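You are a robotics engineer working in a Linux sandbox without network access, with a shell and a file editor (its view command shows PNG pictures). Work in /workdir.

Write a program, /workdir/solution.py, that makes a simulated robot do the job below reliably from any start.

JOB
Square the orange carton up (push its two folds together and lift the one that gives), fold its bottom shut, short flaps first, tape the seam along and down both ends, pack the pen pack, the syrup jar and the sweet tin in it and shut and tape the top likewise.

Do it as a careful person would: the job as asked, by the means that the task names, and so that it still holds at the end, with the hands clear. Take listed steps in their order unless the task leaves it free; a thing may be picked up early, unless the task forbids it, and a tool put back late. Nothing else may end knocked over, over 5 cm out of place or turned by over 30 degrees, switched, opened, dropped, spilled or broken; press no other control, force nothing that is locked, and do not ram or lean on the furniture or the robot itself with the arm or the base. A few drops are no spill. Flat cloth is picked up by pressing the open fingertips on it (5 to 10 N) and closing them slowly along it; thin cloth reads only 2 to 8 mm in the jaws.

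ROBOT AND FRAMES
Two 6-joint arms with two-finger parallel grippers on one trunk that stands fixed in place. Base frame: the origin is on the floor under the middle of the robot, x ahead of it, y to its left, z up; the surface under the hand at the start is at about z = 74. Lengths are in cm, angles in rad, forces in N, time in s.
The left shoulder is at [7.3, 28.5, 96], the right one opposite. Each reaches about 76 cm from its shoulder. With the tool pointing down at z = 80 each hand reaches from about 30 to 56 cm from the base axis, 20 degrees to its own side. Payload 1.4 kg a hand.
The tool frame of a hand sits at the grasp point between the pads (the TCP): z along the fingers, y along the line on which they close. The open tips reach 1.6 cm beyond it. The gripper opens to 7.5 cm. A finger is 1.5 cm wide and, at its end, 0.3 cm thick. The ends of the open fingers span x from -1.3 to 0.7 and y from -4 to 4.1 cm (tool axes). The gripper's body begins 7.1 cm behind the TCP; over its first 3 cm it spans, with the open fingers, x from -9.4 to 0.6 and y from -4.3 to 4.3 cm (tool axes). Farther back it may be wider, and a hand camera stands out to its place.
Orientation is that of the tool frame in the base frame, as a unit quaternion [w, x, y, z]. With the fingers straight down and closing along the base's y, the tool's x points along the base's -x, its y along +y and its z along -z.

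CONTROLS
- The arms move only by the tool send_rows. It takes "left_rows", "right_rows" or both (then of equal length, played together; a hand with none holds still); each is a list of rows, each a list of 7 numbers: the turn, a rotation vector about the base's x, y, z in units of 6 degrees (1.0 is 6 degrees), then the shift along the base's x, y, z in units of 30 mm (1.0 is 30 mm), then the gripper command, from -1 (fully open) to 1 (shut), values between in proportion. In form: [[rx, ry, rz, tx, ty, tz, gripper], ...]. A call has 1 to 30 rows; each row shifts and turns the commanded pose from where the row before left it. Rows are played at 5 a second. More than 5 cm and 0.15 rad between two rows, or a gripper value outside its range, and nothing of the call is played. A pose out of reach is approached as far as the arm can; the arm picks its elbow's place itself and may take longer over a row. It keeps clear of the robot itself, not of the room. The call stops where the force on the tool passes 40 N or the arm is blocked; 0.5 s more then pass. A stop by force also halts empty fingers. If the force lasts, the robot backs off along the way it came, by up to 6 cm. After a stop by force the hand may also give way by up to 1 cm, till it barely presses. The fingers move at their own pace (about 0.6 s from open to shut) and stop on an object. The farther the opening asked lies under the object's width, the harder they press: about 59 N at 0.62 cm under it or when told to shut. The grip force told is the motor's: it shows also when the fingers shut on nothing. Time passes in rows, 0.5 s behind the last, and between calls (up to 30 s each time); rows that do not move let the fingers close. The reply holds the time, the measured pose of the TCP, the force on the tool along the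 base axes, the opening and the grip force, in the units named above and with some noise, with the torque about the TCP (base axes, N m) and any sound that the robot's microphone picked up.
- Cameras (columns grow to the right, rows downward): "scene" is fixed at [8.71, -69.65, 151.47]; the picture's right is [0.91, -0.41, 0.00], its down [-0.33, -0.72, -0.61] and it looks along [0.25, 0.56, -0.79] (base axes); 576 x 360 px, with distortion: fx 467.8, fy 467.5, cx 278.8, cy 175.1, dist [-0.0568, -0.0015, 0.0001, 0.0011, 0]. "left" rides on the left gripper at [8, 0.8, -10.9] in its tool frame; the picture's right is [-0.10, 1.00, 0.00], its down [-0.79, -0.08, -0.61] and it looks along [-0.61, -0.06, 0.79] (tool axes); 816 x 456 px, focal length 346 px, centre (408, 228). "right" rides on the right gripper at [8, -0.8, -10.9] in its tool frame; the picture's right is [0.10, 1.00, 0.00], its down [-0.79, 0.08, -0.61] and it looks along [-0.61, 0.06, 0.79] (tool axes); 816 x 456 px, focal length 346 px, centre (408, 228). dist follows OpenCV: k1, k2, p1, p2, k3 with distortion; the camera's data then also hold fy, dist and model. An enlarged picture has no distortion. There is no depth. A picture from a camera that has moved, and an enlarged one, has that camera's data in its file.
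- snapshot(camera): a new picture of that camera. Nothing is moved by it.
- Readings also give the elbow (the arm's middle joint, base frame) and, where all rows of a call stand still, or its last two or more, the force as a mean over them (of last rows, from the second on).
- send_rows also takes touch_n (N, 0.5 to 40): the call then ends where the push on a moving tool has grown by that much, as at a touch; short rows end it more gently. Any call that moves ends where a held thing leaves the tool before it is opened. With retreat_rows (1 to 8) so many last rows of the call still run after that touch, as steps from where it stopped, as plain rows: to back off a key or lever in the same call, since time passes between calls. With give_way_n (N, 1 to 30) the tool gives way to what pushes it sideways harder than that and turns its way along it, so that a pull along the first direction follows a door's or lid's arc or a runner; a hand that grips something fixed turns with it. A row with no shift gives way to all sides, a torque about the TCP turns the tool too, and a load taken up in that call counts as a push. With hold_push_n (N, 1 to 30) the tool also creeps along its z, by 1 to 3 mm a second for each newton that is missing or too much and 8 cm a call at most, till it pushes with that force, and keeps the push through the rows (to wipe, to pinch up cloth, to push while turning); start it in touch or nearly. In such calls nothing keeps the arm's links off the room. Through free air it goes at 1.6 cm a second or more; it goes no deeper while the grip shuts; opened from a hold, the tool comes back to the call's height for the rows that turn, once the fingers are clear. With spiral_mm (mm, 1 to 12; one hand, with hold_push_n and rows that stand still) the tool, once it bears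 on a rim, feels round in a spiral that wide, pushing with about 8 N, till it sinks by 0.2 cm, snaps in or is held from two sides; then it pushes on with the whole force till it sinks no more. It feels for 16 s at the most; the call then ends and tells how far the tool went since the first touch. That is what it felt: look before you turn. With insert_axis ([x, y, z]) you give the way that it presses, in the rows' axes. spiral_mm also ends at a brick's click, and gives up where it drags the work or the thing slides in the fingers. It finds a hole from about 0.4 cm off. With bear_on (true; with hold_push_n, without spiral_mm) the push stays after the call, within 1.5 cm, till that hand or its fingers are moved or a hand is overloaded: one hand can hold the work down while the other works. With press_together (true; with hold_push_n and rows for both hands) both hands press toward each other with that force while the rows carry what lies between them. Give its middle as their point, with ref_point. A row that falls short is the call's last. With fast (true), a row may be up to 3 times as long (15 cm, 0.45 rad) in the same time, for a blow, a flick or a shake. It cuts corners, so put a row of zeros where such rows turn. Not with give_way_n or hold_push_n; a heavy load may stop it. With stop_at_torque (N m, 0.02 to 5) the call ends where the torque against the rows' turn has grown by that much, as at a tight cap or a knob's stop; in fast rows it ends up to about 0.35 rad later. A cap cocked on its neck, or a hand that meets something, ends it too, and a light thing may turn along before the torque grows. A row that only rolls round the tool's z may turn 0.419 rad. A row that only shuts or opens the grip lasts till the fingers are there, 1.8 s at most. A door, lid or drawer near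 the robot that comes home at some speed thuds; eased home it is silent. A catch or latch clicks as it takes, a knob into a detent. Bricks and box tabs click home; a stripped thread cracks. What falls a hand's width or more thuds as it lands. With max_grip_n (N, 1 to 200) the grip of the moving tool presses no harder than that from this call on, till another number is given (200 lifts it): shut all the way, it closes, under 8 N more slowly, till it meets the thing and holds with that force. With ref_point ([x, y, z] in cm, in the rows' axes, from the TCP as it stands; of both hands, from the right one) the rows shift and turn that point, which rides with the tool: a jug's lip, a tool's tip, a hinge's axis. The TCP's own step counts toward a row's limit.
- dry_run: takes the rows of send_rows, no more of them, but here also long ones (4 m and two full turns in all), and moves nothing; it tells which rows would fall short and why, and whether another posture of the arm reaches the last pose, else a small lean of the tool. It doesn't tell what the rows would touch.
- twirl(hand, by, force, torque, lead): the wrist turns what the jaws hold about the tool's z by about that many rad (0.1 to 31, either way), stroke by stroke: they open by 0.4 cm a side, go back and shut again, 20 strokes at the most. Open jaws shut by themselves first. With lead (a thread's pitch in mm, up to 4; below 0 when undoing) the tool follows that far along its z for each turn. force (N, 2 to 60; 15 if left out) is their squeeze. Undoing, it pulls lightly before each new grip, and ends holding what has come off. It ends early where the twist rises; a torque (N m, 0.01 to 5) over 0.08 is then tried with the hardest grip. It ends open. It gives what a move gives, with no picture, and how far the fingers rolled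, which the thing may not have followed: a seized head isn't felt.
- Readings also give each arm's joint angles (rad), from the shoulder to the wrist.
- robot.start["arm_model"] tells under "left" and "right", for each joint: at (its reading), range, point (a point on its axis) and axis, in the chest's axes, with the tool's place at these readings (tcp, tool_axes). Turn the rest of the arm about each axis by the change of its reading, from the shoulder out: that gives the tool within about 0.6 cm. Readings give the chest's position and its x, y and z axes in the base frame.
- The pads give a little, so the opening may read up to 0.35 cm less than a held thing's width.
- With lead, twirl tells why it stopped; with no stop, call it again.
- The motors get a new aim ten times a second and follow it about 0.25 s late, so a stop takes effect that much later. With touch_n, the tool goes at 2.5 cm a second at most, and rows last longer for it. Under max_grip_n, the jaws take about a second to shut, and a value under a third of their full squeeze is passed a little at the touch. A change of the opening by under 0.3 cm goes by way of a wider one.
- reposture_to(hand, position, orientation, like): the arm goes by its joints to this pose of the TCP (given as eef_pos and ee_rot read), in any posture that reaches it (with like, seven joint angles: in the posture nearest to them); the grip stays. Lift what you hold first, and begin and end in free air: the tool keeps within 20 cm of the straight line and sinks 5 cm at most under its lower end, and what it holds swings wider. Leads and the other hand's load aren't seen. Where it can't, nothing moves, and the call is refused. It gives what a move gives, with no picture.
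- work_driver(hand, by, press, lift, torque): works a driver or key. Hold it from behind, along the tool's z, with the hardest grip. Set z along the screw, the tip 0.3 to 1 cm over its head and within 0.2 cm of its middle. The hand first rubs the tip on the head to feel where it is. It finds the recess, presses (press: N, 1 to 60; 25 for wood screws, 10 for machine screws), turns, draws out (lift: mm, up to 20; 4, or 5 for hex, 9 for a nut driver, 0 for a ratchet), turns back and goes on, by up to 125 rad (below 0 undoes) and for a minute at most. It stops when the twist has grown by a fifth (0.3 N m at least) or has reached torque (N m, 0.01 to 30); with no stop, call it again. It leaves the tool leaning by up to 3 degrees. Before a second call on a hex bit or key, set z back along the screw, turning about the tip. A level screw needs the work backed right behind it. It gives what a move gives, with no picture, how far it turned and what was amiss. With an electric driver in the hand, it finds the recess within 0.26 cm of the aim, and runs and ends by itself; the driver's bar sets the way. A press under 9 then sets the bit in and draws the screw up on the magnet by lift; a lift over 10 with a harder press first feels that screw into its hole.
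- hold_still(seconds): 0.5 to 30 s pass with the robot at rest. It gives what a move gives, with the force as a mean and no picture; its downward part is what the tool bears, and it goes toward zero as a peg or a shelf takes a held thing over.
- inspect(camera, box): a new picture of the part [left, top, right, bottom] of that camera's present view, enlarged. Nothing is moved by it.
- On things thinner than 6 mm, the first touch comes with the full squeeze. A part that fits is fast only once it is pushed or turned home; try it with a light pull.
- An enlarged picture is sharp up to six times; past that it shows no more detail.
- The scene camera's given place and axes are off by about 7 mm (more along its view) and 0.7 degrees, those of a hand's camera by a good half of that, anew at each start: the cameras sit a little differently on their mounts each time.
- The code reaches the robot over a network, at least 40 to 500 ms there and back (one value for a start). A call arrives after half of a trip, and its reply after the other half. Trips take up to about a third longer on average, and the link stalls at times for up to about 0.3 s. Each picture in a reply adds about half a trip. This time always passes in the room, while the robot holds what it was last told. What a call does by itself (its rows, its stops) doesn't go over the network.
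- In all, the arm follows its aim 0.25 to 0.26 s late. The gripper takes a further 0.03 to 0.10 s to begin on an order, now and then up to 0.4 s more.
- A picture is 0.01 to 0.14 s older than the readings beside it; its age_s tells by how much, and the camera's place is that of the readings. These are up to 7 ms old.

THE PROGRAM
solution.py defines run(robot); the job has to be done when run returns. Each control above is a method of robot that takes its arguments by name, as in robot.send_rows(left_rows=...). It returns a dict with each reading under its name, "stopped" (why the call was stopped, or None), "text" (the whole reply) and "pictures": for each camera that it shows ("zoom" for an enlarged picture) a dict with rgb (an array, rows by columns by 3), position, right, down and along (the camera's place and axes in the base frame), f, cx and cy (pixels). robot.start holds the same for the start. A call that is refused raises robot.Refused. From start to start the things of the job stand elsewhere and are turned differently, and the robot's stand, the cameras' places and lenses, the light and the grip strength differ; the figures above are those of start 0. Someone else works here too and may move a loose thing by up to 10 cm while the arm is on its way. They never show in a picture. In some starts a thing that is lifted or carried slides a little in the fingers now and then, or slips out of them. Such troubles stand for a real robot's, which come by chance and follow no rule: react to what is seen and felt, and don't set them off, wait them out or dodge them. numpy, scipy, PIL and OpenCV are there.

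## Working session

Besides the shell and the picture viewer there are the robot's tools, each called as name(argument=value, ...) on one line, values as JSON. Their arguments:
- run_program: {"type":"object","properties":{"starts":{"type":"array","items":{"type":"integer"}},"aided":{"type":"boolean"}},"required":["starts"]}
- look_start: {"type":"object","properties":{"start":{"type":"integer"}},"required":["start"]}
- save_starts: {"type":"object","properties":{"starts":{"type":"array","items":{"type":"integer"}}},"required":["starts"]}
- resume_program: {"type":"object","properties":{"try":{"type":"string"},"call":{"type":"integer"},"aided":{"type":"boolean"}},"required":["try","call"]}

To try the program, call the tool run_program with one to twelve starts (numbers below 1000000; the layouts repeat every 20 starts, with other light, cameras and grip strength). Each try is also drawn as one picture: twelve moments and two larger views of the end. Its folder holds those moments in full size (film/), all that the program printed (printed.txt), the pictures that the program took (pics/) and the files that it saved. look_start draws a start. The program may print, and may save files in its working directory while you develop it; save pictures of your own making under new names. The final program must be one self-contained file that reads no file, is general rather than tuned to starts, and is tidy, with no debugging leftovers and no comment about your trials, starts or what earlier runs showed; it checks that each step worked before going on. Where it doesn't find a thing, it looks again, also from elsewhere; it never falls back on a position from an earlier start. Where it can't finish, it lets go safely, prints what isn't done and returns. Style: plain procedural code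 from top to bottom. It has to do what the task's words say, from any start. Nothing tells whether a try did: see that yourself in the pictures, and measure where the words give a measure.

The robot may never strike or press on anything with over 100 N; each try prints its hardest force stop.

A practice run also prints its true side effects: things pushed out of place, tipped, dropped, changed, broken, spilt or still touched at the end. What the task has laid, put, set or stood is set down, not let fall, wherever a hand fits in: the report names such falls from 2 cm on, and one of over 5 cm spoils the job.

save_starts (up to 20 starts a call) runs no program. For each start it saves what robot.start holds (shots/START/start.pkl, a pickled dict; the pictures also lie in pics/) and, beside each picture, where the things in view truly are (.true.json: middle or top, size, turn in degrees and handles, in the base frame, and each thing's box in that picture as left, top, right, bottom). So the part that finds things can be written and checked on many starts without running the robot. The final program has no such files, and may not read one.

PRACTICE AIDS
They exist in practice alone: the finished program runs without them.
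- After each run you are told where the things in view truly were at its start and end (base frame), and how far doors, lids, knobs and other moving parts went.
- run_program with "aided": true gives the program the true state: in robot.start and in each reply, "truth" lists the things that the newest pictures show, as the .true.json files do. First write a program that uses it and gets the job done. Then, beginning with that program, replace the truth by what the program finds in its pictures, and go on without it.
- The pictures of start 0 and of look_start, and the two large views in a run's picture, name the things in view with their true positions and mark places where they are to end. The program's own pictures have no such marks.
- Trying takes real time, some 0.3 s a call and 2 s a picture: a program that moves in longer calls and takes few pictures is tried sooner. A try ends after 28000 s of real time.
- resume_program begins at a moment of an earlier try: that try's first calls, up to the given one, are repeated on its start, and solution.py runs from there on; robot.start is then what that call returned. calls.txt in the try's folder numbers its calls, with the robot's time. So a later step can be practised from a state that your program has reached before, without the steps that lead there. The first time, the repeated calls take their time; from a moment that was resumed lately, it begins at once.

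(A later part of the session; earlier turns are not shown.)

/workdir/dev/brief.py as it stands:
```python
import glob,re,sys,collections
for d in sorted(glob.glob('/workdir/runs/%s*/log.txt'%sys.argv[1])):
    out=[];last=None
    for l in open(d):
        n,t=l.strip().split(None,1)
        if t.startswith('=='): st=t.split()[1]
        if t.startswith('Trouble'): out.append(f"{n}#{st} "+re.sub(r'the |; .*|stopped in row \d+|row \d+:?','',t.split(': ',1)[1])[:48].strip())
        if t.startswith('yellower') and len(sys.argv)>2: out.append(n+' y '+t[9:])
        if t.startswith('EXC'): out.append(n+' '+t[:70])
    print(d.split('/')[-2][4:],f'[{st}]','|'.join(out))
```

View /workdir/v/a.png

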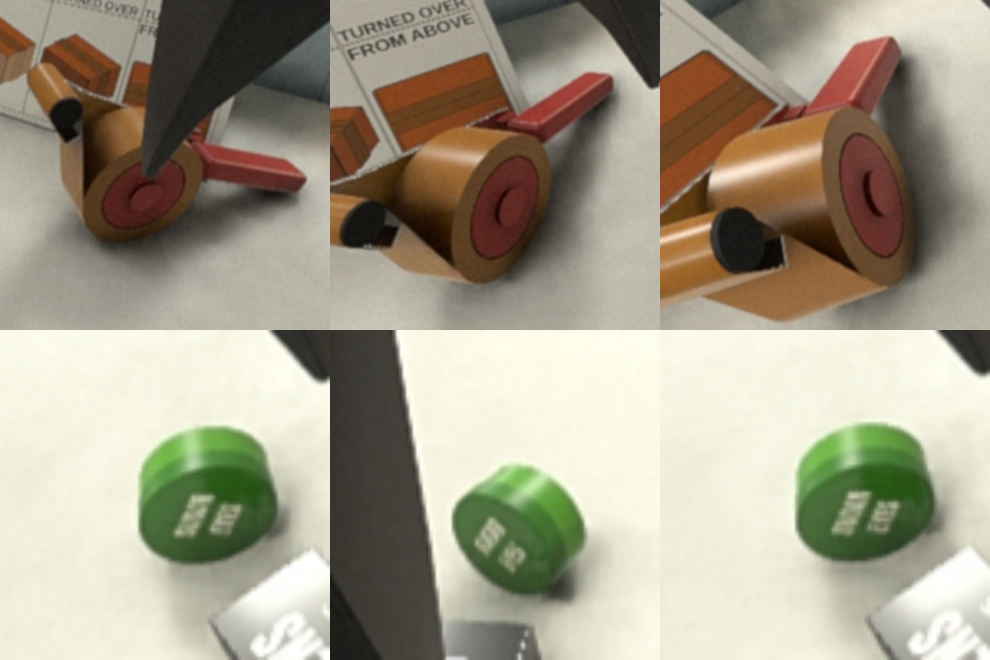

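run_program(starts=[21,25,44,46,51,52,55,56,57,58], aided=true)

```text
start 21: the program ran to its end; ended at 971 s after 489 calls; force stops 0; side effects: none; picture: runs/083_start21/film.png
truly, at the start (base frame, cm): orange carton middle [40.6, -15.3, 74.2], turned -101.0 degrees; pen pack middle [53.8, 8.3, 75.1], turned -105.0 degrees; orange carton inside top [35.7, -14.3, 81.8], turned -101.0 degrees; syrup jar middle [54.1, 28.2, 75.9], turned 59.0 degrees; sweet tin middle [42.8, 4.9, 75.4], turned -177.0 degrees; orange carton left bottom flap middle [32.3, -10.6, 74.8], turned to 0.0 degrees (shut 90.0, open 0.0); orange carton left wall middle [41.1, -12.3, 74.8], turned to 2.0 degrees (shut 90.0, open 0.0); orange carton front bottom flap middle [31.4, -13.5, 74.2], turned to 0.0 degrees (shut 90.0, open 0.0); orange carton back bottom flap middle [28.5, -28.2, 75.1], turned to 0.0 degrees (shut 90.0, open 0.0); orange carton back wall middle [37.8, -30.0, 75.1], turned to 178.0 degrees (shut 90.0, open 0.0); orange carton left top flap middle [50.0, -14.0, 74.8], turned to 0.0 degrees (shut 90.0, open 0.0); orange carton front top flap middle [49.8, -17.0, 74.2], turned to 0.0 degrees (shut 90.0, open 0.0); orange carton right bottom flap middle [28.4, -31.3, 74.4], turned to -0.0 degrees (shut 90.0, open 0.0); orange carton right wall middle [37.2, -33.0, 74.4], turned to 2.0 degrees (shut 90.0, open 0.0); orange carton back top flap middle [47.0, -31.7, 75.1], turned to 0.0 degrees (shut 90.0, open 0.0); orange carton right top flap middle [46.0, -34.6, 74.4], turned to -0.0 degrees (shut 90.0, open 0.0)
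truly, at the end (base frame, cm): orange carton middle [43.8, 8.5, 79.7], turned -27.0 degrees; red tape gun middle [47.8, -56.1, 76.9], turned 22.0 degrees; orange carton left top flap middle [34.6, 4.7, 84.8], turned to 91.1 degrees (shut 90.0, open 0.0); orange carton left wall middle [31.1, 6.3, 79.7], turned to 87.4 degrees (shut 90.0, open 0.0); orange carton front top flap middle [42.1, 5.1, 85.3], turned to 90.0 degrees (shut 90.0, open 0.0); orange carton back top flap middle [39.2, -2.1, 85.3], turned to 90.3 degrees (shut 90.0, open 0.0); orange carton back wall middle [37.5, -5.5, 79.7], turned to 92.6 degrees (shut 90.0, open 0.0); orange carton right wall middle [50.2, -3.3, 79.7], turned to 87.4 degrees (shut 90.0, open 0.0)
truly, parts that move: orange carton left bottom flap turns from 90 (shut) to 0 (open) degrees: 0 at the start, -0.6 to 172 on the way, 89.7 at the end; orange carton left wall turns from 90 (shut) to 0 (open) degrees: 2 at the start, 2 to 132.5 on the way, 87.4 at the end; orange carton front bottom flap turns from 90 (shut) to 0 (open) degrees: 0 at the start, -6.9 to 90.4 on the way, 90 at the end; orange carton back bottom flap turns from 90 (shut) to 0 (open) degrees: 0 at the start, -1.4 to 90.4 on the way, 90 at the end; orange carton back wall turns from 90 (shut) to 0 (open) degrees: 178 at the start, 47.5 to 178 on the way, 92.6 at the end; orange carton left top flap turns from 90 (shut) to 0 (open) degrees: 0 at the start, -1.5 to 171.3 on the way, 91.1 at the end; orange carton front top flap turns from 90 (shut) to 0 (open) degrees: 0 at the start, -7.2 to 90.3 on the way, 90 at the end; orange carton right bottom flap turns from 90 (shut) to 0 (open) degrees: -0 at the start, -0 to 172 on the way, 89.7 at the end

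start 25: the program ran to its end; ended at 1072 s after 551 calls; force stops 0; side effects: none; picture: runs/083_start25/film.png
truly, at the start (base frame, cm): orange carton middle [48.9, -13.7, 74.2], turned -81.0 degrees; pen pack middle [61.1, 6.4, 75.1], turned -178.0 degrees; orange carton inside top [44.0, -14.5, 81.8], turned -81.0 degrees; syrup jar middle [50.7, 20.3, 75.9], turned 130.0 degrees; sweet tin middle [47.5, 2.7, 75.4], turned -25.0 degrees; orange carton left bottom flap middle [39.6, -12.2, 74.8], turned to 0.0 degrees (shut 90.0, open 0.0); orange carton front bottom flap middle [39.7, -15.2, 74.2], turned to 0.0 degrees (shut 90.0, open 0.0); orange carton back bottom flap middle [42.1, -30.0, 75.1], turned to 0.0 degrees (shut 90.0, open 0.0); orange carton left wall middle [48.5, -10.7, 74.8], turned to 2.0 degrees (shut 90.0, open 0.0); orange carton back wall middle [51.3, -28.5, 75.1], turned to 178.0 degrees (shut 90.0, open 0.0); orange carton left top flap middle [57.3, -9.3, 74.8], turned to 0.0 degrees (shut 90.0, open 0.0); orange carton front top flap middle [58.2, -12.2, 74.2], turned to 0.0 degrees (shut 90.0, open 0.0); orange carton back top flap middle [60.6, -27.0, 75.1], turned to 0.0 degrees (shut 90.0, open 0.0)
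truly, at the end (base frame, cm): orange carton middle [44.7, 9.3, 79.7], turned -27.0 degrees; red tape gun middle [48.0, -56.9, 76.9], turned -22.0 degrees; orange carton left top flap middle [35.4, 5.6, 84.9], turned to 90.2 degrees (shut 90.0, open 0.0); orange carton left wall middle [31.9, 7.2, 79.7], turned to 87.5 degrees (shut 90.0, open 0.0); orange carton front top flap middle [42.9, 5.9, 85.3], turned to 90.3 degrees (shut 90.0, open 0.0); orange carton back top flap middle [40.0, -1.3, 85.3], turned to 90.1 degrees (shut 90.0, open 0.0); orange carton right top flap middle [47.5, -1.0, 84.8], turned to 92.4 degrees (shut 90.0, open 0.0); orange carton back wall middle [38.2, -4.7, 79.7], turned to 92.5 degrees (shut 90.0, open 0.0); orange carton right wall middle [51.0, -2.6, 79.7], turned to 87.5 degrees (shut 90.0, open 0.0)
truly, parts that move: orange carton left bottom flap turns from 90 (shut) to 0 (open) degrees: 0 at the start, -0.7 to 172 on the way, 89.7 at the end; orange carton front bottom flap turns from 90 (shut) to 0 (open) degrees: 0 at the start, -7.2 to 90.4 on the way, 90 at the end; orange carton back bottom flap turns from 90 (shut) to 0 (open) degrees: 0 at the start, 0 to 90.4 on the way, 90 at the end; orange carton left wall turns from 90 (shut) to 0 (open) degrees: 2 at the start, 2 to 130.1 on the way, 87.5 at the end; orange carton back wall turns from 90 (shut) to 0 (open) degrees: 178 at the start, 49.9 to 178 on the way, 92.5 at the end; orange carton left top flap turns from 90 (shut) to 0 (open) degrees: 0 at the start, -1.5 to 165.9 on the way, 90.2 at the end; orange carton front top flap turns from 90 (shut) to 0 (open) degrees: 0 at the start, -6.8 to 90.3 on the way, 90.3 at the end; orange carton back top flap turns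 from 90 (shut) to 0 (open) degrees: 0 at the start, -1.2 to 90.4 on the way, 90.1 at the end

start 44: the program ran to its end; ended at 1126 s after 528 calls; force stops 0; side effects: none; picture: runs/083_start44/film.png
truly, at the start (base frame, cm): pen pack middle [37.7, 11.9, 75.1], turned -137.0 degrees; orange carton inside top [34.1, -8.8, 81.8], turned -95.0 degrees; syrup jar middle [63.6, 18.1, 75.9], turned -62.0 degrees; sweet tin middle [55.0, 23.4, 75.4], turned 67.0 degrees; orange carton front bottom flap middle [29.7, -8.5, 74.2], turned to 0.0 degrees (shut 90.0, open 0.0); orange carton left bottom flap middle [30.3, -5.5, 74.8], turned to 0.0 degrees (shut 90.0, open 0.0); orange carton back bottom flap middle [28.4, -23.4, 75.1], turned to 0.0 degrees (shut 90.0, open 0.0); orange carton left wall middle [39.3, -6.2, 74.8], turned to 2.0 degrees (shut 90.0, open 0.0); orange carton back wall middle [37.8, -24.2, 75.1], turned to 178.0 degrees (shut 90.0, open 0.0); orange carton right bottom flap middle [28.6, -26.4, 74.4], turned to -0.0 degrees (shut 90.0, open 0.0); orange carton right wall middle [37.5, -27.2, 74.4], turned to 2.0 degrees (shut 90.0, open 0.0); orange carton left top flap middle [48.2, -7.0, 74.8], turned to 0.0 degrees (shut 90.0, open 0.0); orange carton front top flap middle [48.4, -10.0, 74.2], turned to 0.0 degrees (shut 90.0, open 0.0); orange carton back top flap middle [47.1, -25.0, 75.1], turned to 0.0 degrees (shut 90.0, open 0.0); orange carton right top flap middle [46.5, -27.9, 74.4], turned to -0.0 degrees (shut 90.0, open 0.0); leaflet middle [70.4, -11.5, 87.3], turned -79.0 degrees
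truly, at the end (base frame, cm): orange carton middle [44.8, 7.8, 79.7], turned -27.0 degrees; red tape gun middle [46.7, -52.6, 76.9], turned 24.0 degrees; orange carton left top flap middle [35.6, 4.1, 84.8], turned to 92.3 degrees (shut 90.0, open 0.0); orange carton left wall middle [32.1, 5.6, 79.7], turned to 87.4 degrees (shut 90.0, open 0.0); orange carton front top flap middle [43.1, 4.4, 85.3], turned to 90.4 degrees (shut 90.0, open 0.0); orange carton back top flap middle [40.1, -2.8, 85.3], turned to 90.2 degrees (shut 90.0, open 0.0); orange carton right top flap middle [47.7, -2.5, 84.6], turned to 94.8 degrees (shut 90.0, open 0.0); orange carton back wall middle [38.4, -6.2, 79.7], turned to 92.6 degrees (shut 90.0, open 0.0); orange carton back bottom flap middle [40.1, -2.8, 74.2], turned to 90.0 degrees (shut 90.0, open 0.0); orange carton right wall middle [51.1, -4.1, 79.7], turned to 87.4 degrees (shut 90.0, open 0.0)
truly, parts that move: orange carton front bottom flap turns from 90 (shut) to 0 (open) degrees: 0 at the start, -7.1 to 90.4 on the way, 90 at the end; orange carton left bottom flap turns from 90 (shut) to 0 (open) degrees: 0 at the start, -2.3 to 172 on the way, 89.7 at the end; orange carton back bottom flap turns from 90 (shut) to 0 (open) degrees: 0 at the start, 0 to 90.4 on the way, 90 at the end; orange carton left wall turns from 90 (shut) to 0 (open) degrees: 2 at the start, 2 to 132.5 on the way, 87.4 at the end; orange carton back wall turns from 90 (shut) to 0 (open) degrees: 178 at the start, 47.5 to 178 on the way, 92.6 at the end; orange carton right bottom flap turns from 90 (shut) to 0 (open) degrees: -0 at the start, -0 to 172 on the way, 89.7 at the end; orange carton right wall turns from 90 (shut) to 0 (open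) degrees: 2 at the start, 2 to 132.5 on the way, 87.4 at the end; orange carton left top flap turns from 90 (shut) to 0 (open) degrees: 0 at the start, -1.9 to 172 on the way, 92.3 at the end

start 46: the program ran to its end; ended at 1008 s after 539 calls; force stops 0; side effects: none; picture: runs/083_start46/film.png
truly, at the start (base frame, cm): orange carton middle [42.8, -22.3, 74.2], turned -102.0 degrees; pen pack middle [59.3, 13.6, 75.1], turned -83.0 degrees; orange carton inside top [37.9, -21.3, 81.8], turned -102.0 degrees; syrup jar middle [34.2, 9.0, 75.9], turned 12.0 degrees; sweet tin middle [57.2, -6.3, 75.4], turned -74.0 degrees; orange carton back bottom flap middle [30.4, -35.0, 75.1], turned to 0.0 degrees (shut 90.0, open 0.0); orange carton front bottom flap middle [33.6, -20.3, 74.2], turned to 0.0 degrees (shut 90.0, open 0.0); orange carton right bottom flap middle [30.1, -38.0, 74.4], turned to -0.0 degrees (shut 90.0, open 0.0); orange carton back wall middle [39.5, -37.0, 75.1], turned to 178.0 degrees (shut 90.0, open 0.0); orange carton left bottom flap middle [34.6, -17.5, 74.8], turned to 0.0 degrees (shut 90.0, open 0.0); orange carton right wall middle [38.9, -39.9, 74.4], turned to 2.0 degrees (shut 90.0, open 0.0); orange carton left wall middle [43.4, -19.4, 74.8], turned to 2.0 degrees (shut 90.0, open 0.0); orange carton back top flap middle [48.7, -39.0, 75.1], turned to 0.0 degrees (shut 90.0, open 0.0); orange carton front top flap middle [51.9, -24.4, 74.2], turned to 0.0 degrees (shut 90.0, open 0.0); orange carton left top flap middle [52.2, -21.3, 74.8], turned to 0.0 degrees (shut 90.0, open 0.0); red tape gun middle [53.7, -62.3, 76.9], turned 29.0 degrees
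truly, at the end (base frame, cm): orange carton middle [44.9, 9.8, 79.7], turned -32.0 degrees; red tape gun middle [54.9, -61.7, 76.9], turned 37.0 degrees; orange carton left top flap middle [35.3, 6.9, 84.9], turned to 90.8 degrees (shut 90.0, open 0.0); orange carton left wall middle [32.0, 8.8, 79.7], turned to 87.4 degrees (shut 90.0, open 0.0); orange carton front top flap middle [42.9, 6.6, 85.3], turned to 90.3 degrees (shut 90.0, open 0.0); orange carton back top flap middle [39.3, -0.3, 85.3], turned to 90.2 degrees (shut 90.0, open 0.0); orange carton right top flap middle [46.8, -0.7, 84.7], turned to 93.6 degrees (shut 90.0, open 0.0); orange carton back wall middle [37.2, -3.5, 79.7], turned to 92.6 degrees (shut 90.0, open 0.0); orange carton right wall middle [50.1, -2.6, 79.7], turned to 87.4 degrees (shut 90.0, open 0.0); orange carton right bottom flap middle [46.8, -0.7, 74.5], turned to 89.7 degrees (shut 90.0, open 0.0)
truly, parts that move: orange carton back bottom flap turns from 90 (shut) to 0 (open) degrees: 0 at the start, -3.3 to 90.4 on the way, 90 at the end; orange carton front bottom flap turns from 90 (shut) to 0 (open) degrees: 0 at the start, -8.1 to 90.4 on the way, 90 at the end; orange carton right bottom flap turns from 90 (shut) to 0 (open) degrees: -0 at the start, -0 to 164.5 on the way, 89.7 at the end; orange carton back wall turns from 90 (shut) to 0 (open) degrees: 178 at the start, 49.4 to 178 on the way, 92.6 at the end; orange carton left bottom flap turns from 90 (shut) to 0 (open) degrees: 0 at the start, -2 to 172 on the way, 89.7 at the end; orange carton right wall turns from 90 (shut) to 0 (open) degrees: 2 at the start, 2 to 130.6 on the way, 87.4 at the end; orange carton left wall turns from 90 (shut) to 0 (open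) degrees: 2 at the start, 2 to 130.6 on the way, 87.4 at the end; orange carton back top flap turns from 90 (shut) to 0 (open) degrees: 0 at the start, -2.3 to 90.4 on the way, 90.2 at the end

start 51: the program ran to its end; ended at 1055 s after 588 calls; force stops 0; side effects: none; picture: runs/083_start51/film.png
truly, at the start (base frame, cm): orange carton middle [42.9, -13.0, 74.2], turned -72.0 degrees; pen pack middle [34.4, 14.6, 75.1], turned -39.0 degrees; orange carton inside top [38.2, -14.5, 81.8], turned -72.0 degrees; syrup jar middle [37.4, 3.3, 75.9], turned -159.0 degrees; sweet tin middle [56.1, 9.8, 75.4], turned -67.0 degrees; orange carton front bottom flap middle [34.0, -15.8, 74.2], turned to 0.0 degrees (shut 90.0, open 0.0); orange carton left bottom flap middle [33.5, -12.8, 74.8], turned to 0.0 degrees (shut 90.0, open 0.0); orange carton back bottom flap middle [38.6, -30.1, 75.1], turned to 0.0 degrees (shut 90.0, open 0.0); orange carton left wall middle [42.0, -10.1, 74.8], turned to 2.0 degrees (shut 90.0, open 0.0); orange carton back wall middle [47.5, -27.2, 75.1], turned to 178.0 degrees (shut 90.0, open 0.0); orange carton left top flap middle [50.6, -7.4, 74.8], turned to 0.0 degrees (shut 90.0, open 0.0); orange carton front top flap middle [51.9, -10.1, 74.2], turned to 0.0 degrees (shut 90.0, open 0.0); orange carton back top flap middle [56.4, -24.4, 75.1], turned to 0.0 degrees (shut 90.0, open 0.0); red tape gun middle [47.5, -54.7, 76.9], turned 11.0 degrees; leaflet middle [76.5, -21.7, 87.3], turned -92.0 degrees
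truly, at the end (base frame, cm): orange carton middle [44.5, 9.6, 79.7], turned -32.0 degrees; red tape gun middle [47.8, -54.8, 76.9], turned 11.0 degrees; orange carton left top flap middle [35.0, 6.7, 84.9], turned to 90.4 degrees (shut 90.0, open 0.0); orange carton left wall middle [31.7, 8.6, 79.7], turned to 87.4 degrees (shut 90.0, open 0.0); orange carton front top flap middle [42.5, 6.4, 85.3], turned to 90.3 degrees (shut 90.0, open 0.0); orange carton back top flap middle [39.0, -0.5, 85.3], turned to 90.2 degrees (shut 90.0, open 0.0); orange carton right top flap middle [46.5, -0.8, 84.8], turned to 91.7 degrees (shut 90.0, open 0.0); orange carton back wall middle [36.9, -3.7, 79.7], turned to 92.6 degrees (shut 90.0, open 0.0); orange carton right wall middle [49.8, -2.7, 79.7], turned to 87.4 degrees (shut 90.0, open 0.0)
truly, parts that move: orange carton front bottom flap turns from 90 (shut) to 0 (open) degrees: 0 at the start, -7.3 to 90.3 on the way, 90 at the end; orange carton left bottom flap turns from 90 (shut) to 0 (open) degrees: 0 at the start, -2 to 172 on the way, 89.7 at the end; orange carton back bottom flap turns from 90 (shut) to 0 (open) degrees: 0 at the start, -0.6 to 90.4 on the way, 90 at the end; orange carton left wall turns from 90 (shut) to 0 (open) degrees: 2 at the start, 2 to 131.3 on the way, 87.4 at the end; orange carton back wall turns from 90 (shut) to 0 (open) degrees: 178 at the start, 48.7 to 178 on the way, 92.6 at the end; orange carton left top flap turns from 90 (shut) to 0 (open) degrees: 0 at the start, -1.4 to 170.3 on the way, 90.4 at the end; orange carton front top flap turns from 90 (shut) to 0 (open) degrees: 0 at the start, -6.9 to 90.3 on the way, 90.3 at the end; orange carton back top flap turns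 from 90 (shut) to 0 (open) degrees: 0 at the start, 0 to 90.4 on the way, 90.2 at the end

start 52: the program ran to its end; ended at 936 s after 495 calls; force stops 0; side effects: none; picture: runs/083_start52/film.png
truly, at the start (base frame, cm): orange carton middle [38.5, -15.9, 74.2], turned -87.0 degrees; pen pack middle [54.8, 3.8, 75.1], turned 80.0 degrees; orange carton inside top [33.5, -16.2, 81.8], turned -87.0 degrees; syrup jar middle [29.9, 9.2, 75.9], turned 95.0 degrees; sweet tin middle [37.8, 4.5, 75.4], turned 136.0 degrees; orange carton back wall middle [39.2, -30.9, 75.1], turned to 178.0 degrees (shut 90.0, open 0.0); orange carton back bottom flap middle [29.9, -31.4, 75.1], turned to 0.0 degrees (shut 90.0, open 0.0); orange carton right wall middle [39.4, -33.9, 74.4], turned to 2.0 degrees (shut 90.0, open 0.0); orange carton right bottom flap middle [30.4, -34.4, 74.4], turned to -0.0 degrees (shut 90.0, open 0.0); orange carton back top flap middle [48.6, -30.4, 75.1], turned to 0.0 degrees (shut 90.0, open 0.0); orange carton front bottom flap middle [29.1, -16.4, 74.2], turned to 0.0 degrees (shut 90.0, open 0.0); orange carton left wall middle [38.3, -12.9, 74.8], turned to 2.0 degrees (shut 90.0, open 0.0); orange carton left bottom flap middle [29.3, -13.4, 74.8], turned to 0.0 degrees (shut 90.0, open 0.0); orange carton front top flap middle [47.8, -15.5, 74.2], turned to 0.0 degrees (shut 90.0, open 0.0); orange carton left top flap middle [47.3, -12.5, 74.8], turned to 0.0 degrees (shut 90.0, open 0.0); leaflet middle [70.6, -27.7, 87.3], turned -91.0 degrees
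truly, at the end (base frame, cm): orange carton middle [43.4, 7.9, 79.7], turned -26.0 degrees; red tape gun middle [51.5, -61.6, 76.9], turned 3.0 degrees; orange carton left top flap middle [34.2, 4.0, 84.9], turned to 90.5 degrees (shut 90.0, open 0.0); orange carton left wall middle [30.7, 5.5, 79.7], turned to 87.4 degrees (shut 90.0, open 0.0); orange carton front top flap middle [41.7, 4.5, 85.3], turned to 90.3 degrees (shut 90.0, open 0.0); orange carton back top flap middle [38.9, -2.7, 85.3], turned to 90.2 degrees (shut 90.0, open 0.0); orange carton right top flap middle [46.4, -2.3, 84.7], turned to 93.3 degrees (shut 90.0, open 0.0); orange carton back wall middle [37.3, -6.2, 79.7], turned to 92.6 degrees (shut 90.0, open 0.0); leaflet middle [70.6, -27.7, 87.3], turned -91.0 degrees
truly, parts that move: orange carton back wall turns from 90 (shut) to 0 (open) degrees: 178 at the start, 47.5 to 178 on the way, 92.6 at the end; orange carton back bottom flap turns from 90 (shut) to 0 (open) degrees: 0 at the start, 0 to 90.4 on the way, 90 at the end; orange carton right wall turns from 90 (shut) to 0 (open) degrees: 2 at the start, 2 to 132.5 on the way, 87.4 at the end; orange carton right bottom flap turns from 90 (shut) to 0 (open) degrees: -0 at the start, -0 to 172 on the way, 89.7 at the end; orange carton back top flap turns from 90 (shut) to 0 (open) degrees: 0 at the start, -0.3 to 90.4 on the way, 90.2 at the end; orange carton front bottom flap turns from 90 (shut) to 0 (open) degrees: 0 at the start, -7.8 to 90.4 on the way, 90 at the end; orange carton left wall turns from 90 (shut) to 0 (open) degrees: 2 at the start, 2 to 132.5 on the way, 87.4 at the end; orange carton left bottom flap turns from 90 (shut) to 0 (open) degrees: 0 at the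 start, -0.9 to 172 on the way, 89.7 at the end

start 55: the program ran to its end; ended at 983 s after 568 calls; force stops 0; side effects: none; picture: runs/083_start55/film.png
truly, at the start (base frame, cm): pen pack middle [51.6, -5.0, 75.1], turned -53.0 degrees; orange carton inside top [29.7, -31.8, 81.8], turned -64.0 degrees; syrup jar middle [41.9, 6.8, 75.9], turned -102.0 degrees; sweet tin middle [31.1, -4.8, 75.4], turned 78.0 degrees; orange carton back bottom flap middle [32.2, -47.2, 75.1], turned to 0.0 degrees (shut 90.0, open 0.0); orange carton front bottom flap middle [25.7, -33.7, 74.2], turned to 0.0 degrees (shut 90.0, open 0.0); orange carton left bottom flap middle [24.8, -30.8, 74.8], turned to 0.0 degrees (shut 90.0, open 0.0); orange carton back wall middle [40.7, -43.1, 75.1], turned to 178.0 degrees (shut 90.0, open 0.0); orange carton left wall middle [32.9, -26.9, 74.8], turned to 2.0 degrees (shut 90.0, open 0.0); orange carton back top flap middle [49.1, -39.1, 75.1], turned to 0.0 degrees (shut 90.0, open 0.0); orange carton front top flap middle [42.6, -25.6, 74.2], turned to 0.0 degrees (shut 90.0, open 0.0); orange carton left top flap middle [41.0, -23.0, 74.8], turned to 0.0 degrees (shut 90.0, open 0.0); red tape gun middle [36.5, -69.1, 76.9], turned 18.0 degrees
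truly, at the end (base frame, cm): orange carton middle [43.4, 8.2, 79.7], turned -26.0 degrees; syrup jar middle [42.2, 3.8, 76.3], turned -161.0 degrees; red tape gun middle [37.1, -69.2, 76.9], turned 18.0 degrees; orange carton left top flap middle [34.2, 4.3, 84.9], turned to 90.6 degrees (shut 90.0, open 0.0); orange carton left wall middle [30.7, 5.9, 79.7], turned to 87.4 degrees (shut 90.0, open 0.0); orange carton front top flap middle [41.7, 4.8, 85.3], turned to 90.2 degrees (shut 90.0, open 0.0); orange carton back top flap middle [38.9, -2.4, 85.3], turned to 90.2 degrees (shut 90.0, open 0.0); orange carton right top flap middle [46.4, -2.0, 84.8], turned to 92.4 degrees (shut 90.0, open 0.0); orange carton back wall middle [37.2, -5.9, 79.7], turned to 92.6 degrees (shut 90.0, open 0.0); orange carton back bottom flap middle [38.9, -2.4, 74.2], turned to 90.0 degrees (shut 90.0, open 0.0); orange carton right wall middle [49.9, -3.6, 79.7], turned to 87.4 degrees (shut 90.0, open 0.0)
truly, parts that move: orange carton back bottom flap turns from 90 (shut) to 0 (open) degrees: 0 at the start, 0 to 90.4 on the way, 90 at the end; orange carton front bottom flap turns from 90 (shut) to 0 (open) degrees: 0 at the start, -7.2 to 90.3 on the way, 90 at the end; orange carton left bottom flap turns from 90 (shut) to 0 (open) degrees: 0 at the start, -1.7 to 172 on the way, 89.7 at the end; orange carton back wall turns from 90 (shut) to 0 (open) degrees: 178 at the start, 48.5 to 178 on the way, 92.6 at the end; orange carton left wall turns from 90 (shut) to 0 (open) degrees: 2 at the start, 2 to 131.5 on the way, 87.4 at the end; orange carton back top flap turns from 90 (shut) to 0 (open) degrees: 0 at the start, -0.3 to 90.4 on the way, 90.2 at the end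; orange carton front top flap turns from 90 (shut) to 0 (open) degrees: 0 at the start, -7.6 to 90.3 on the way, 90.2 at the end; orange carton left top flap turns from 90 (shut) to 0 (open) degrees: 0 at the start, -1.5 to 172 on the way, 90.6 at the end

start 56: the program ran to its end; ended at 981 s after 485 calls; force stops 0; side effects: none; picture: runs/083_start56/film.png
truly, at the start (base frame, cm): orange carton middle [34.5, -9.1, 74.2], turned -68.0 degrees; pen pack middle [52.4, 9.2, 75.1], turned -21.0 degrees; orange carton inside top [29.9, -10.9, 81.8], turned -68.0 degrees; syrup jar middle [50.7, 30.1, 75.9], turned -62.0 degrees; sweet tin middle [35.9, 9.6, 75.4], turned -127.0 degrees; orange carton left wall middle [33.4, -6.3, 74.8], turned to 2.0 degrees (shut 90.0, open 0.0); orange carton left bottom flap middle [25.0, -9.6, 74.8], turned to 0.0 degrees (shut 90.0, open 0.0); orange carton front bottom flap middle [25.7, -12.6, 74.2], turned to 0.0 degrees (shut 90.0, open 0.0); orange carton back wall middle [40.0, -23.0, 75.1], turned to 178.0 degrees (shut 90.0, open 0.0); orange carton back bottom flap middle [31.3, -26.5, 75.1], turned to 0.0 degrees (shut 90.0, open 0.0); orange carton left top flap middle [41.7, -3.0, 74.8], turned to 0.0 degrees (shut 90.0, open 0.0); orange carton front top flap middle [43.2, -5.6, 74.2], turned to 0.0 degrees (shut 90.0, open 0.0); orange carton right wall middle [41.1, -25.8, 74.4], turned to 2.0 degrees (shut 90.0, open 0.0); orange carton right bottom flap middle [32.8, -29.1, 74.4], turned to -0.0 degrees (shut 90.0, open 0.0); orange carton back top flap middle [48.7, -19.6, 75.1], turned to 0.0 degrees (shut 90.0, open 0.0); orange carton right top flap middle [49.5, -22.5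, 74.4], turned to -0.0 degrees (shut 90.0, open 0.0)
truly, at the end (base frame, cm): orange carton middle [43.3, 7.8, 79.7], turned -29.0 degrees; red tape gun middle [42.8, -51.1, 76.9], turned -15.0 degrees; orange carton left top flap middle [33.9, 4.5, 84.9], turned to 90.2 degrees (shut 90.0, open 0.0); orange carton left wall middle [30.5, 6.2, 79.7], turned to 87.4 degrees (shut 90.0, open 0.0); orange carton front top flap middle [41.4, 4.5, 85.3], turned to 90.3 degrees (shut 90.0, open 0.0); orange carton back top flap middle [38.2, -2.5, 85.3], turned to 90.1 degrees (shut 90.0, open 0.0); orange carton right top flap middle [45.7, -2.5, 84.9], turned to 90.2 degrees (shut 90.0, open 0.0); orange carton back wall middle [36.3, -5.9, 79.7], turned to 92.6 degrees (shut 90.0, open 0.0); leaflet middle [73.7, -30.3, 87.3], turned -93.0 degrees; orange carton right wall middle [49.1, -4.3, 79.7], turned to 87.4 degrees (shut 90.0, open 0.0)
truly, parts that move: orange carton left wall turns from 90 (shut) to 0 (open) degrees: 2 at the start, 2 to 133.9 on the way, 87.4 at the end; orange carton left bottom flap turns from 90 (shut) to 0 (open) degrees: 0 at the start, -2.2 to 172 on the way, 89.7 at the end; orange carton front bottom flap turns from 90 (shut) to 0 (open) degrees: 0 at the start, -8.1 to 90.4 on the way, 90 at the end; orange carton back wall turns from 90 (shut) to 0 (open) degrees: 178 at the start, 46.1 to 178 on the way, 92.6 at the end; orange carton back bottom flap turns from 90 (shut) to 0 (open) degrees: 0 at the start, -2.5 to 90.4 on the way, 90 at the end; orange carton left top flap turns from 90 (shut) to 0 (open) degrees: 0 at the start, -0.3 to 164 on the way, 90.2 at the end; orange carton front top flap turns from 90 (shut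) to 0 (open) degrees: 0 at the start, -7 to 90.3 on the way, 90.3 at the end; orange carton right wall turns from 90 (shut) to 0 (open) degrees: 2 at the start, 2 to 133.9 on the way, 87.4 at the end

start 57: the program ran to its end; ended at 1064 s after 572 calls; force stops 0; side effects: none; picture: runs/083_start57/film.png
truly, at the start (base frame, cm): pen pack middle [48.7, 11.1, 75.1], turned 77.0 degrees; orange carton inside top [31.5, -22.5, 81.8], turned -90.0 degrees; syrup jar middle [56.3, -2.2, 75.9], turned 154.0 degrees; sweet tin middle [34.4, 14.1, 75.4], turned 78.0 degrees; orange carton back wall middle [36.5, -37.5, 75.1], turned to 178.0 degrees (shut 90.0, open 0.0); orange carton back top flap middle [45.9, -37.5, 75.1], turned to 0.0 degrees (shut 90.0, open 0.0); orange carton back bottom flap middle [27.1, -37.5, 75.1], turned to 0.0 degrees (shut 90.0, open 0.0); orange carton left wall middle [36.5, -19.5, 74.8], turned to 2.0 degrees (shut 90.0, open 0.0); orange carton front top flap middle [45.9, -22.5, 74.2], turned to 0.0 degrees (shut 90.0, open 0.0); orange carton left top flap middle [45.5, -19.5, 74.8], turned to 0.0 degrees (shut 90.0, open 0.0); orange carton front bottom flap middle [27.1, -22.5, 74.2], turned to 0.0 degrees (shut 90.0, open 0.0); orange carton left bottom flap middle [27.5, -19.5, 74.8], turned to 0.0 degrees (shut 90.0, open 0.0); leaflet middle [71.4, -30.0, 87.3], turned -90.0 degrees; red tape gun middle [39.9, -63.8, 76.9], turned 5.0 degrees
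truly, at the end (base frame, cm): orange carton middle [44.4, 9.4, 79.7], turned -32.0 degrees; red tape gun middle [40.6, -63.8, 76.9], turned 3.0 degrees; orange carton left top flap middle [34.8, 6.5, 84.8], turned to 91.1 degrees (shut 90.0, open 0.0); orange carton left wall middle [31.5, 8.4, 79.7], turned to 87.4 degrees (shut 90.0, open 0.0); orange carton front top flap middle [42.3, 6.2, 85.3], turned to 90.3 degrees (shut 90.0, open 0.0); orange carton back top flap middle [38.8, -0.7, 85.3], turned to 90.2 degrees (shut 90.0, open 0.0); orange carton back wall middle [36.8, -3.9, 79.7], turned to 92.6 degrees (shut 90.0, open 0.0)
truly, parts that move: orange carton back wall turns from 90 (shut) to 0 (open) degrees: 178 at the start, 49 to 178 on the way, 92.6 at the end; orange carton back top flap turns from 90 (shut) to 0 (open) degrees: 0 at the start, -1.1 to 90.4 on the way, 90.2 at the end; orange carton back bottom flap turns from 90 (shut) to 0 (open) degrees: 0 at the start, -0.5 to 90.4 on the way, 90 at the end; orange carton left wall turns from 90 (shut) to 0 (open) degrees: 2 at the start, 2 to 131 on the way, 87.4 at the end; orange carton front top flap turns from 90 (shut) to 0 (open) degrees: 0 at the start, -7.3 to 90.3 on the way, 90.3 at the end; orange carton left top flap turns from 90 (shut) to 0 (open) degrees: 0 at the start, -0.6 to 172 on the way, 91.1 at the end; orange carton front bottom flap turns from 90 (shut) to 0 (open) degrees: 0 at the start, -8.1 to 90.4 on the way, 90 at the end; orange carton left bottom flap turns from 90 (shut) to 0 (open) degrees: 0 at the start, -0.4 to 172 on the way, 89.7 at the end

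start 58: the program ran to its end; ended at 856 s after 513 calls; force stops 0; side effects: none; picture: runs/083_start58/film.png
truly, at the start (base frame, cm): orange carton middle [33.8, -3.1, 74.2], turned -76.0 degrees; pen pack middle [52.5, 2.1, 75.1], turned -57.0 degrees; orange carton inside top [29.0, -4.3, 81.8], turned -76.0 degrees; syrup jar middle [55.7, 31.8, 75.9], turned -92.0 degrees; sweet tin middle [44.6, 18.7, 75.4], turned 117.0 degrees; orange carton left bottom flap middle [24.4, -2.4, 74.8], turned to 0.0 degrees (shut 90.0, open 0.0); orange carton front bottom flap middle [24.7, -5.4, 74.2], turned to 0.0 degrees (shut 90.0, open 0.0); orange carton left wall middle [33.1, -0.2, 74.8], turned to 2.0 degrees (shut 90.0, open 0.0); orange carton back bottom flap middle [28.4, -19.9, 75.1], turned to 0.0 degrees (shut 90.0, open 0.0); orange carton back wall middle [37.5, -17.6, 75.1], turned to 178.0 degrees (shut 90.0, open 0.0); orange carton left top flap middle [41.8, 2.0, 74.8], turned to 0.0 degrees (shut 90.0, open 0.0); orange carton front top flap middle [42.9, -0.8, 74.2], turned to 0.0 degrees (shut 90.0, open 0.0); orange carton back top flap middle [46.6, -15.3, 75.1], turned to 0.0 degrees (shut 90.0, open 0.0)
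truly, at the end (base frame, cm): orange carton middle [43.6, 8.7, 79.7], turned -26.0 degrees; syrup jar middle [43.0, 3.9, 76.4], turned -103.0 degrees; red tape gun middle [40.7, -46.7, 76.9], turned 8.0 degrees; orange carton left top flap middle [34.4, 4.8, 84.9], turned to 90.9 degrees (shut 90.0, open 0.0); orange carton left wall middle [30.9, 6.3, 79.7], turned to 87.4 degrees (shut 90.0, open 0.0); orange carton front top flap middle [41.9, 5.2, 85.3], turned to 90.3 degrees (shut 90.0, open 0.0); orange carton back top flap middle [39.1, -2.0, 85.3], turned to 90.1 degrees (shut 90.0, open 0.0); orange carton left bottom flap middle [34.4, 4.8, 74.5], turned to 89.7 degrees (shut 90.0, open 0.0); orange carton right top flap middle [46.6, -1.5, 84.9], turned to 90.1 degrees (shut 90.0, open 0.0); orange carton back wall middle [37.4, -5.4, 79.7], turned to 92.6 degrees (shut 90.0, open 0.0); orange carton back bottom flap middle [39.1, -2.0, 74.2], turned to 90.0 degrees (shut 90.0, open 0.0); orange carton right wall middle [50.1, -3.1, 79.7], turned to 87.4 degrees (shut 90.0, open 0.0)
truly, parts that move: orange carton left bottom flap turns from 90 (shut) to 0 (open) degrees: 0 at the start, -1.3 to 172 on the way, 89.7 at the end; orange carton front bottom flap turns from 90 (shut) to 0 (open) degrees: 0 at the start, -7.4 to 90.4 on the way, 90 at the end; orange carton left wall turns from 90 (shut) to 0 (open) degrees: 2 at the start, 2 to 133.4 on the way, 87.4 at the end; orange carton back bottom flap turns from 90 (shut) to 0 (open) degrees: 0 at the start, -1.5 to 90.4 on the way, 90 at the end; orange carton back wall turns from 90 (shut) to 0 (open) degrees: 178 at the start, 46.6 to 178 on the way, 92.6 at the end; orange carton left top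 flap turns from 90 (shut) to 0 (open) degrees: 0 at the start, -1.1 to 172 on the way, 90.9 at the end; orange carton front top flap turns from 90 (shut) to 0 (open) degrees: 0 at the start, -7.1 to 90.3 on the way, 90.3 at the end; orange carton back top flap turns from 90 (shut) to 0 (open) degrees: 0 at the start, -0.2 to 90.4 on the way, 90.1 at the end
```

```bash
cd /workdir; python3 dev/brief.py 083 | cut -c1-700
```

```text
start21 [end] 
start25 [end] 
start44 [end] 285#9 ( joint 6 at its end (1 is at shoulder)
start46 [end] 342#10 fingers did not get down behind near flap.
start51 [end] 350#10 fingers did not get down behind near flap.|390#10 fingers did not get down behind near flap.
start52 [end] 
start55 [end] 323#9 (left hand): held thing left tool|347#9 (left hand): held thing left tool
start56 [end] 
start57 [end] 207#5 gun's roller is not to be seen over seam.|533#11 (right hand): held thing left tool|553#12 (right hand): held thing left tool
start58 [end] 274#9 pen pack is not where it was seen.
```

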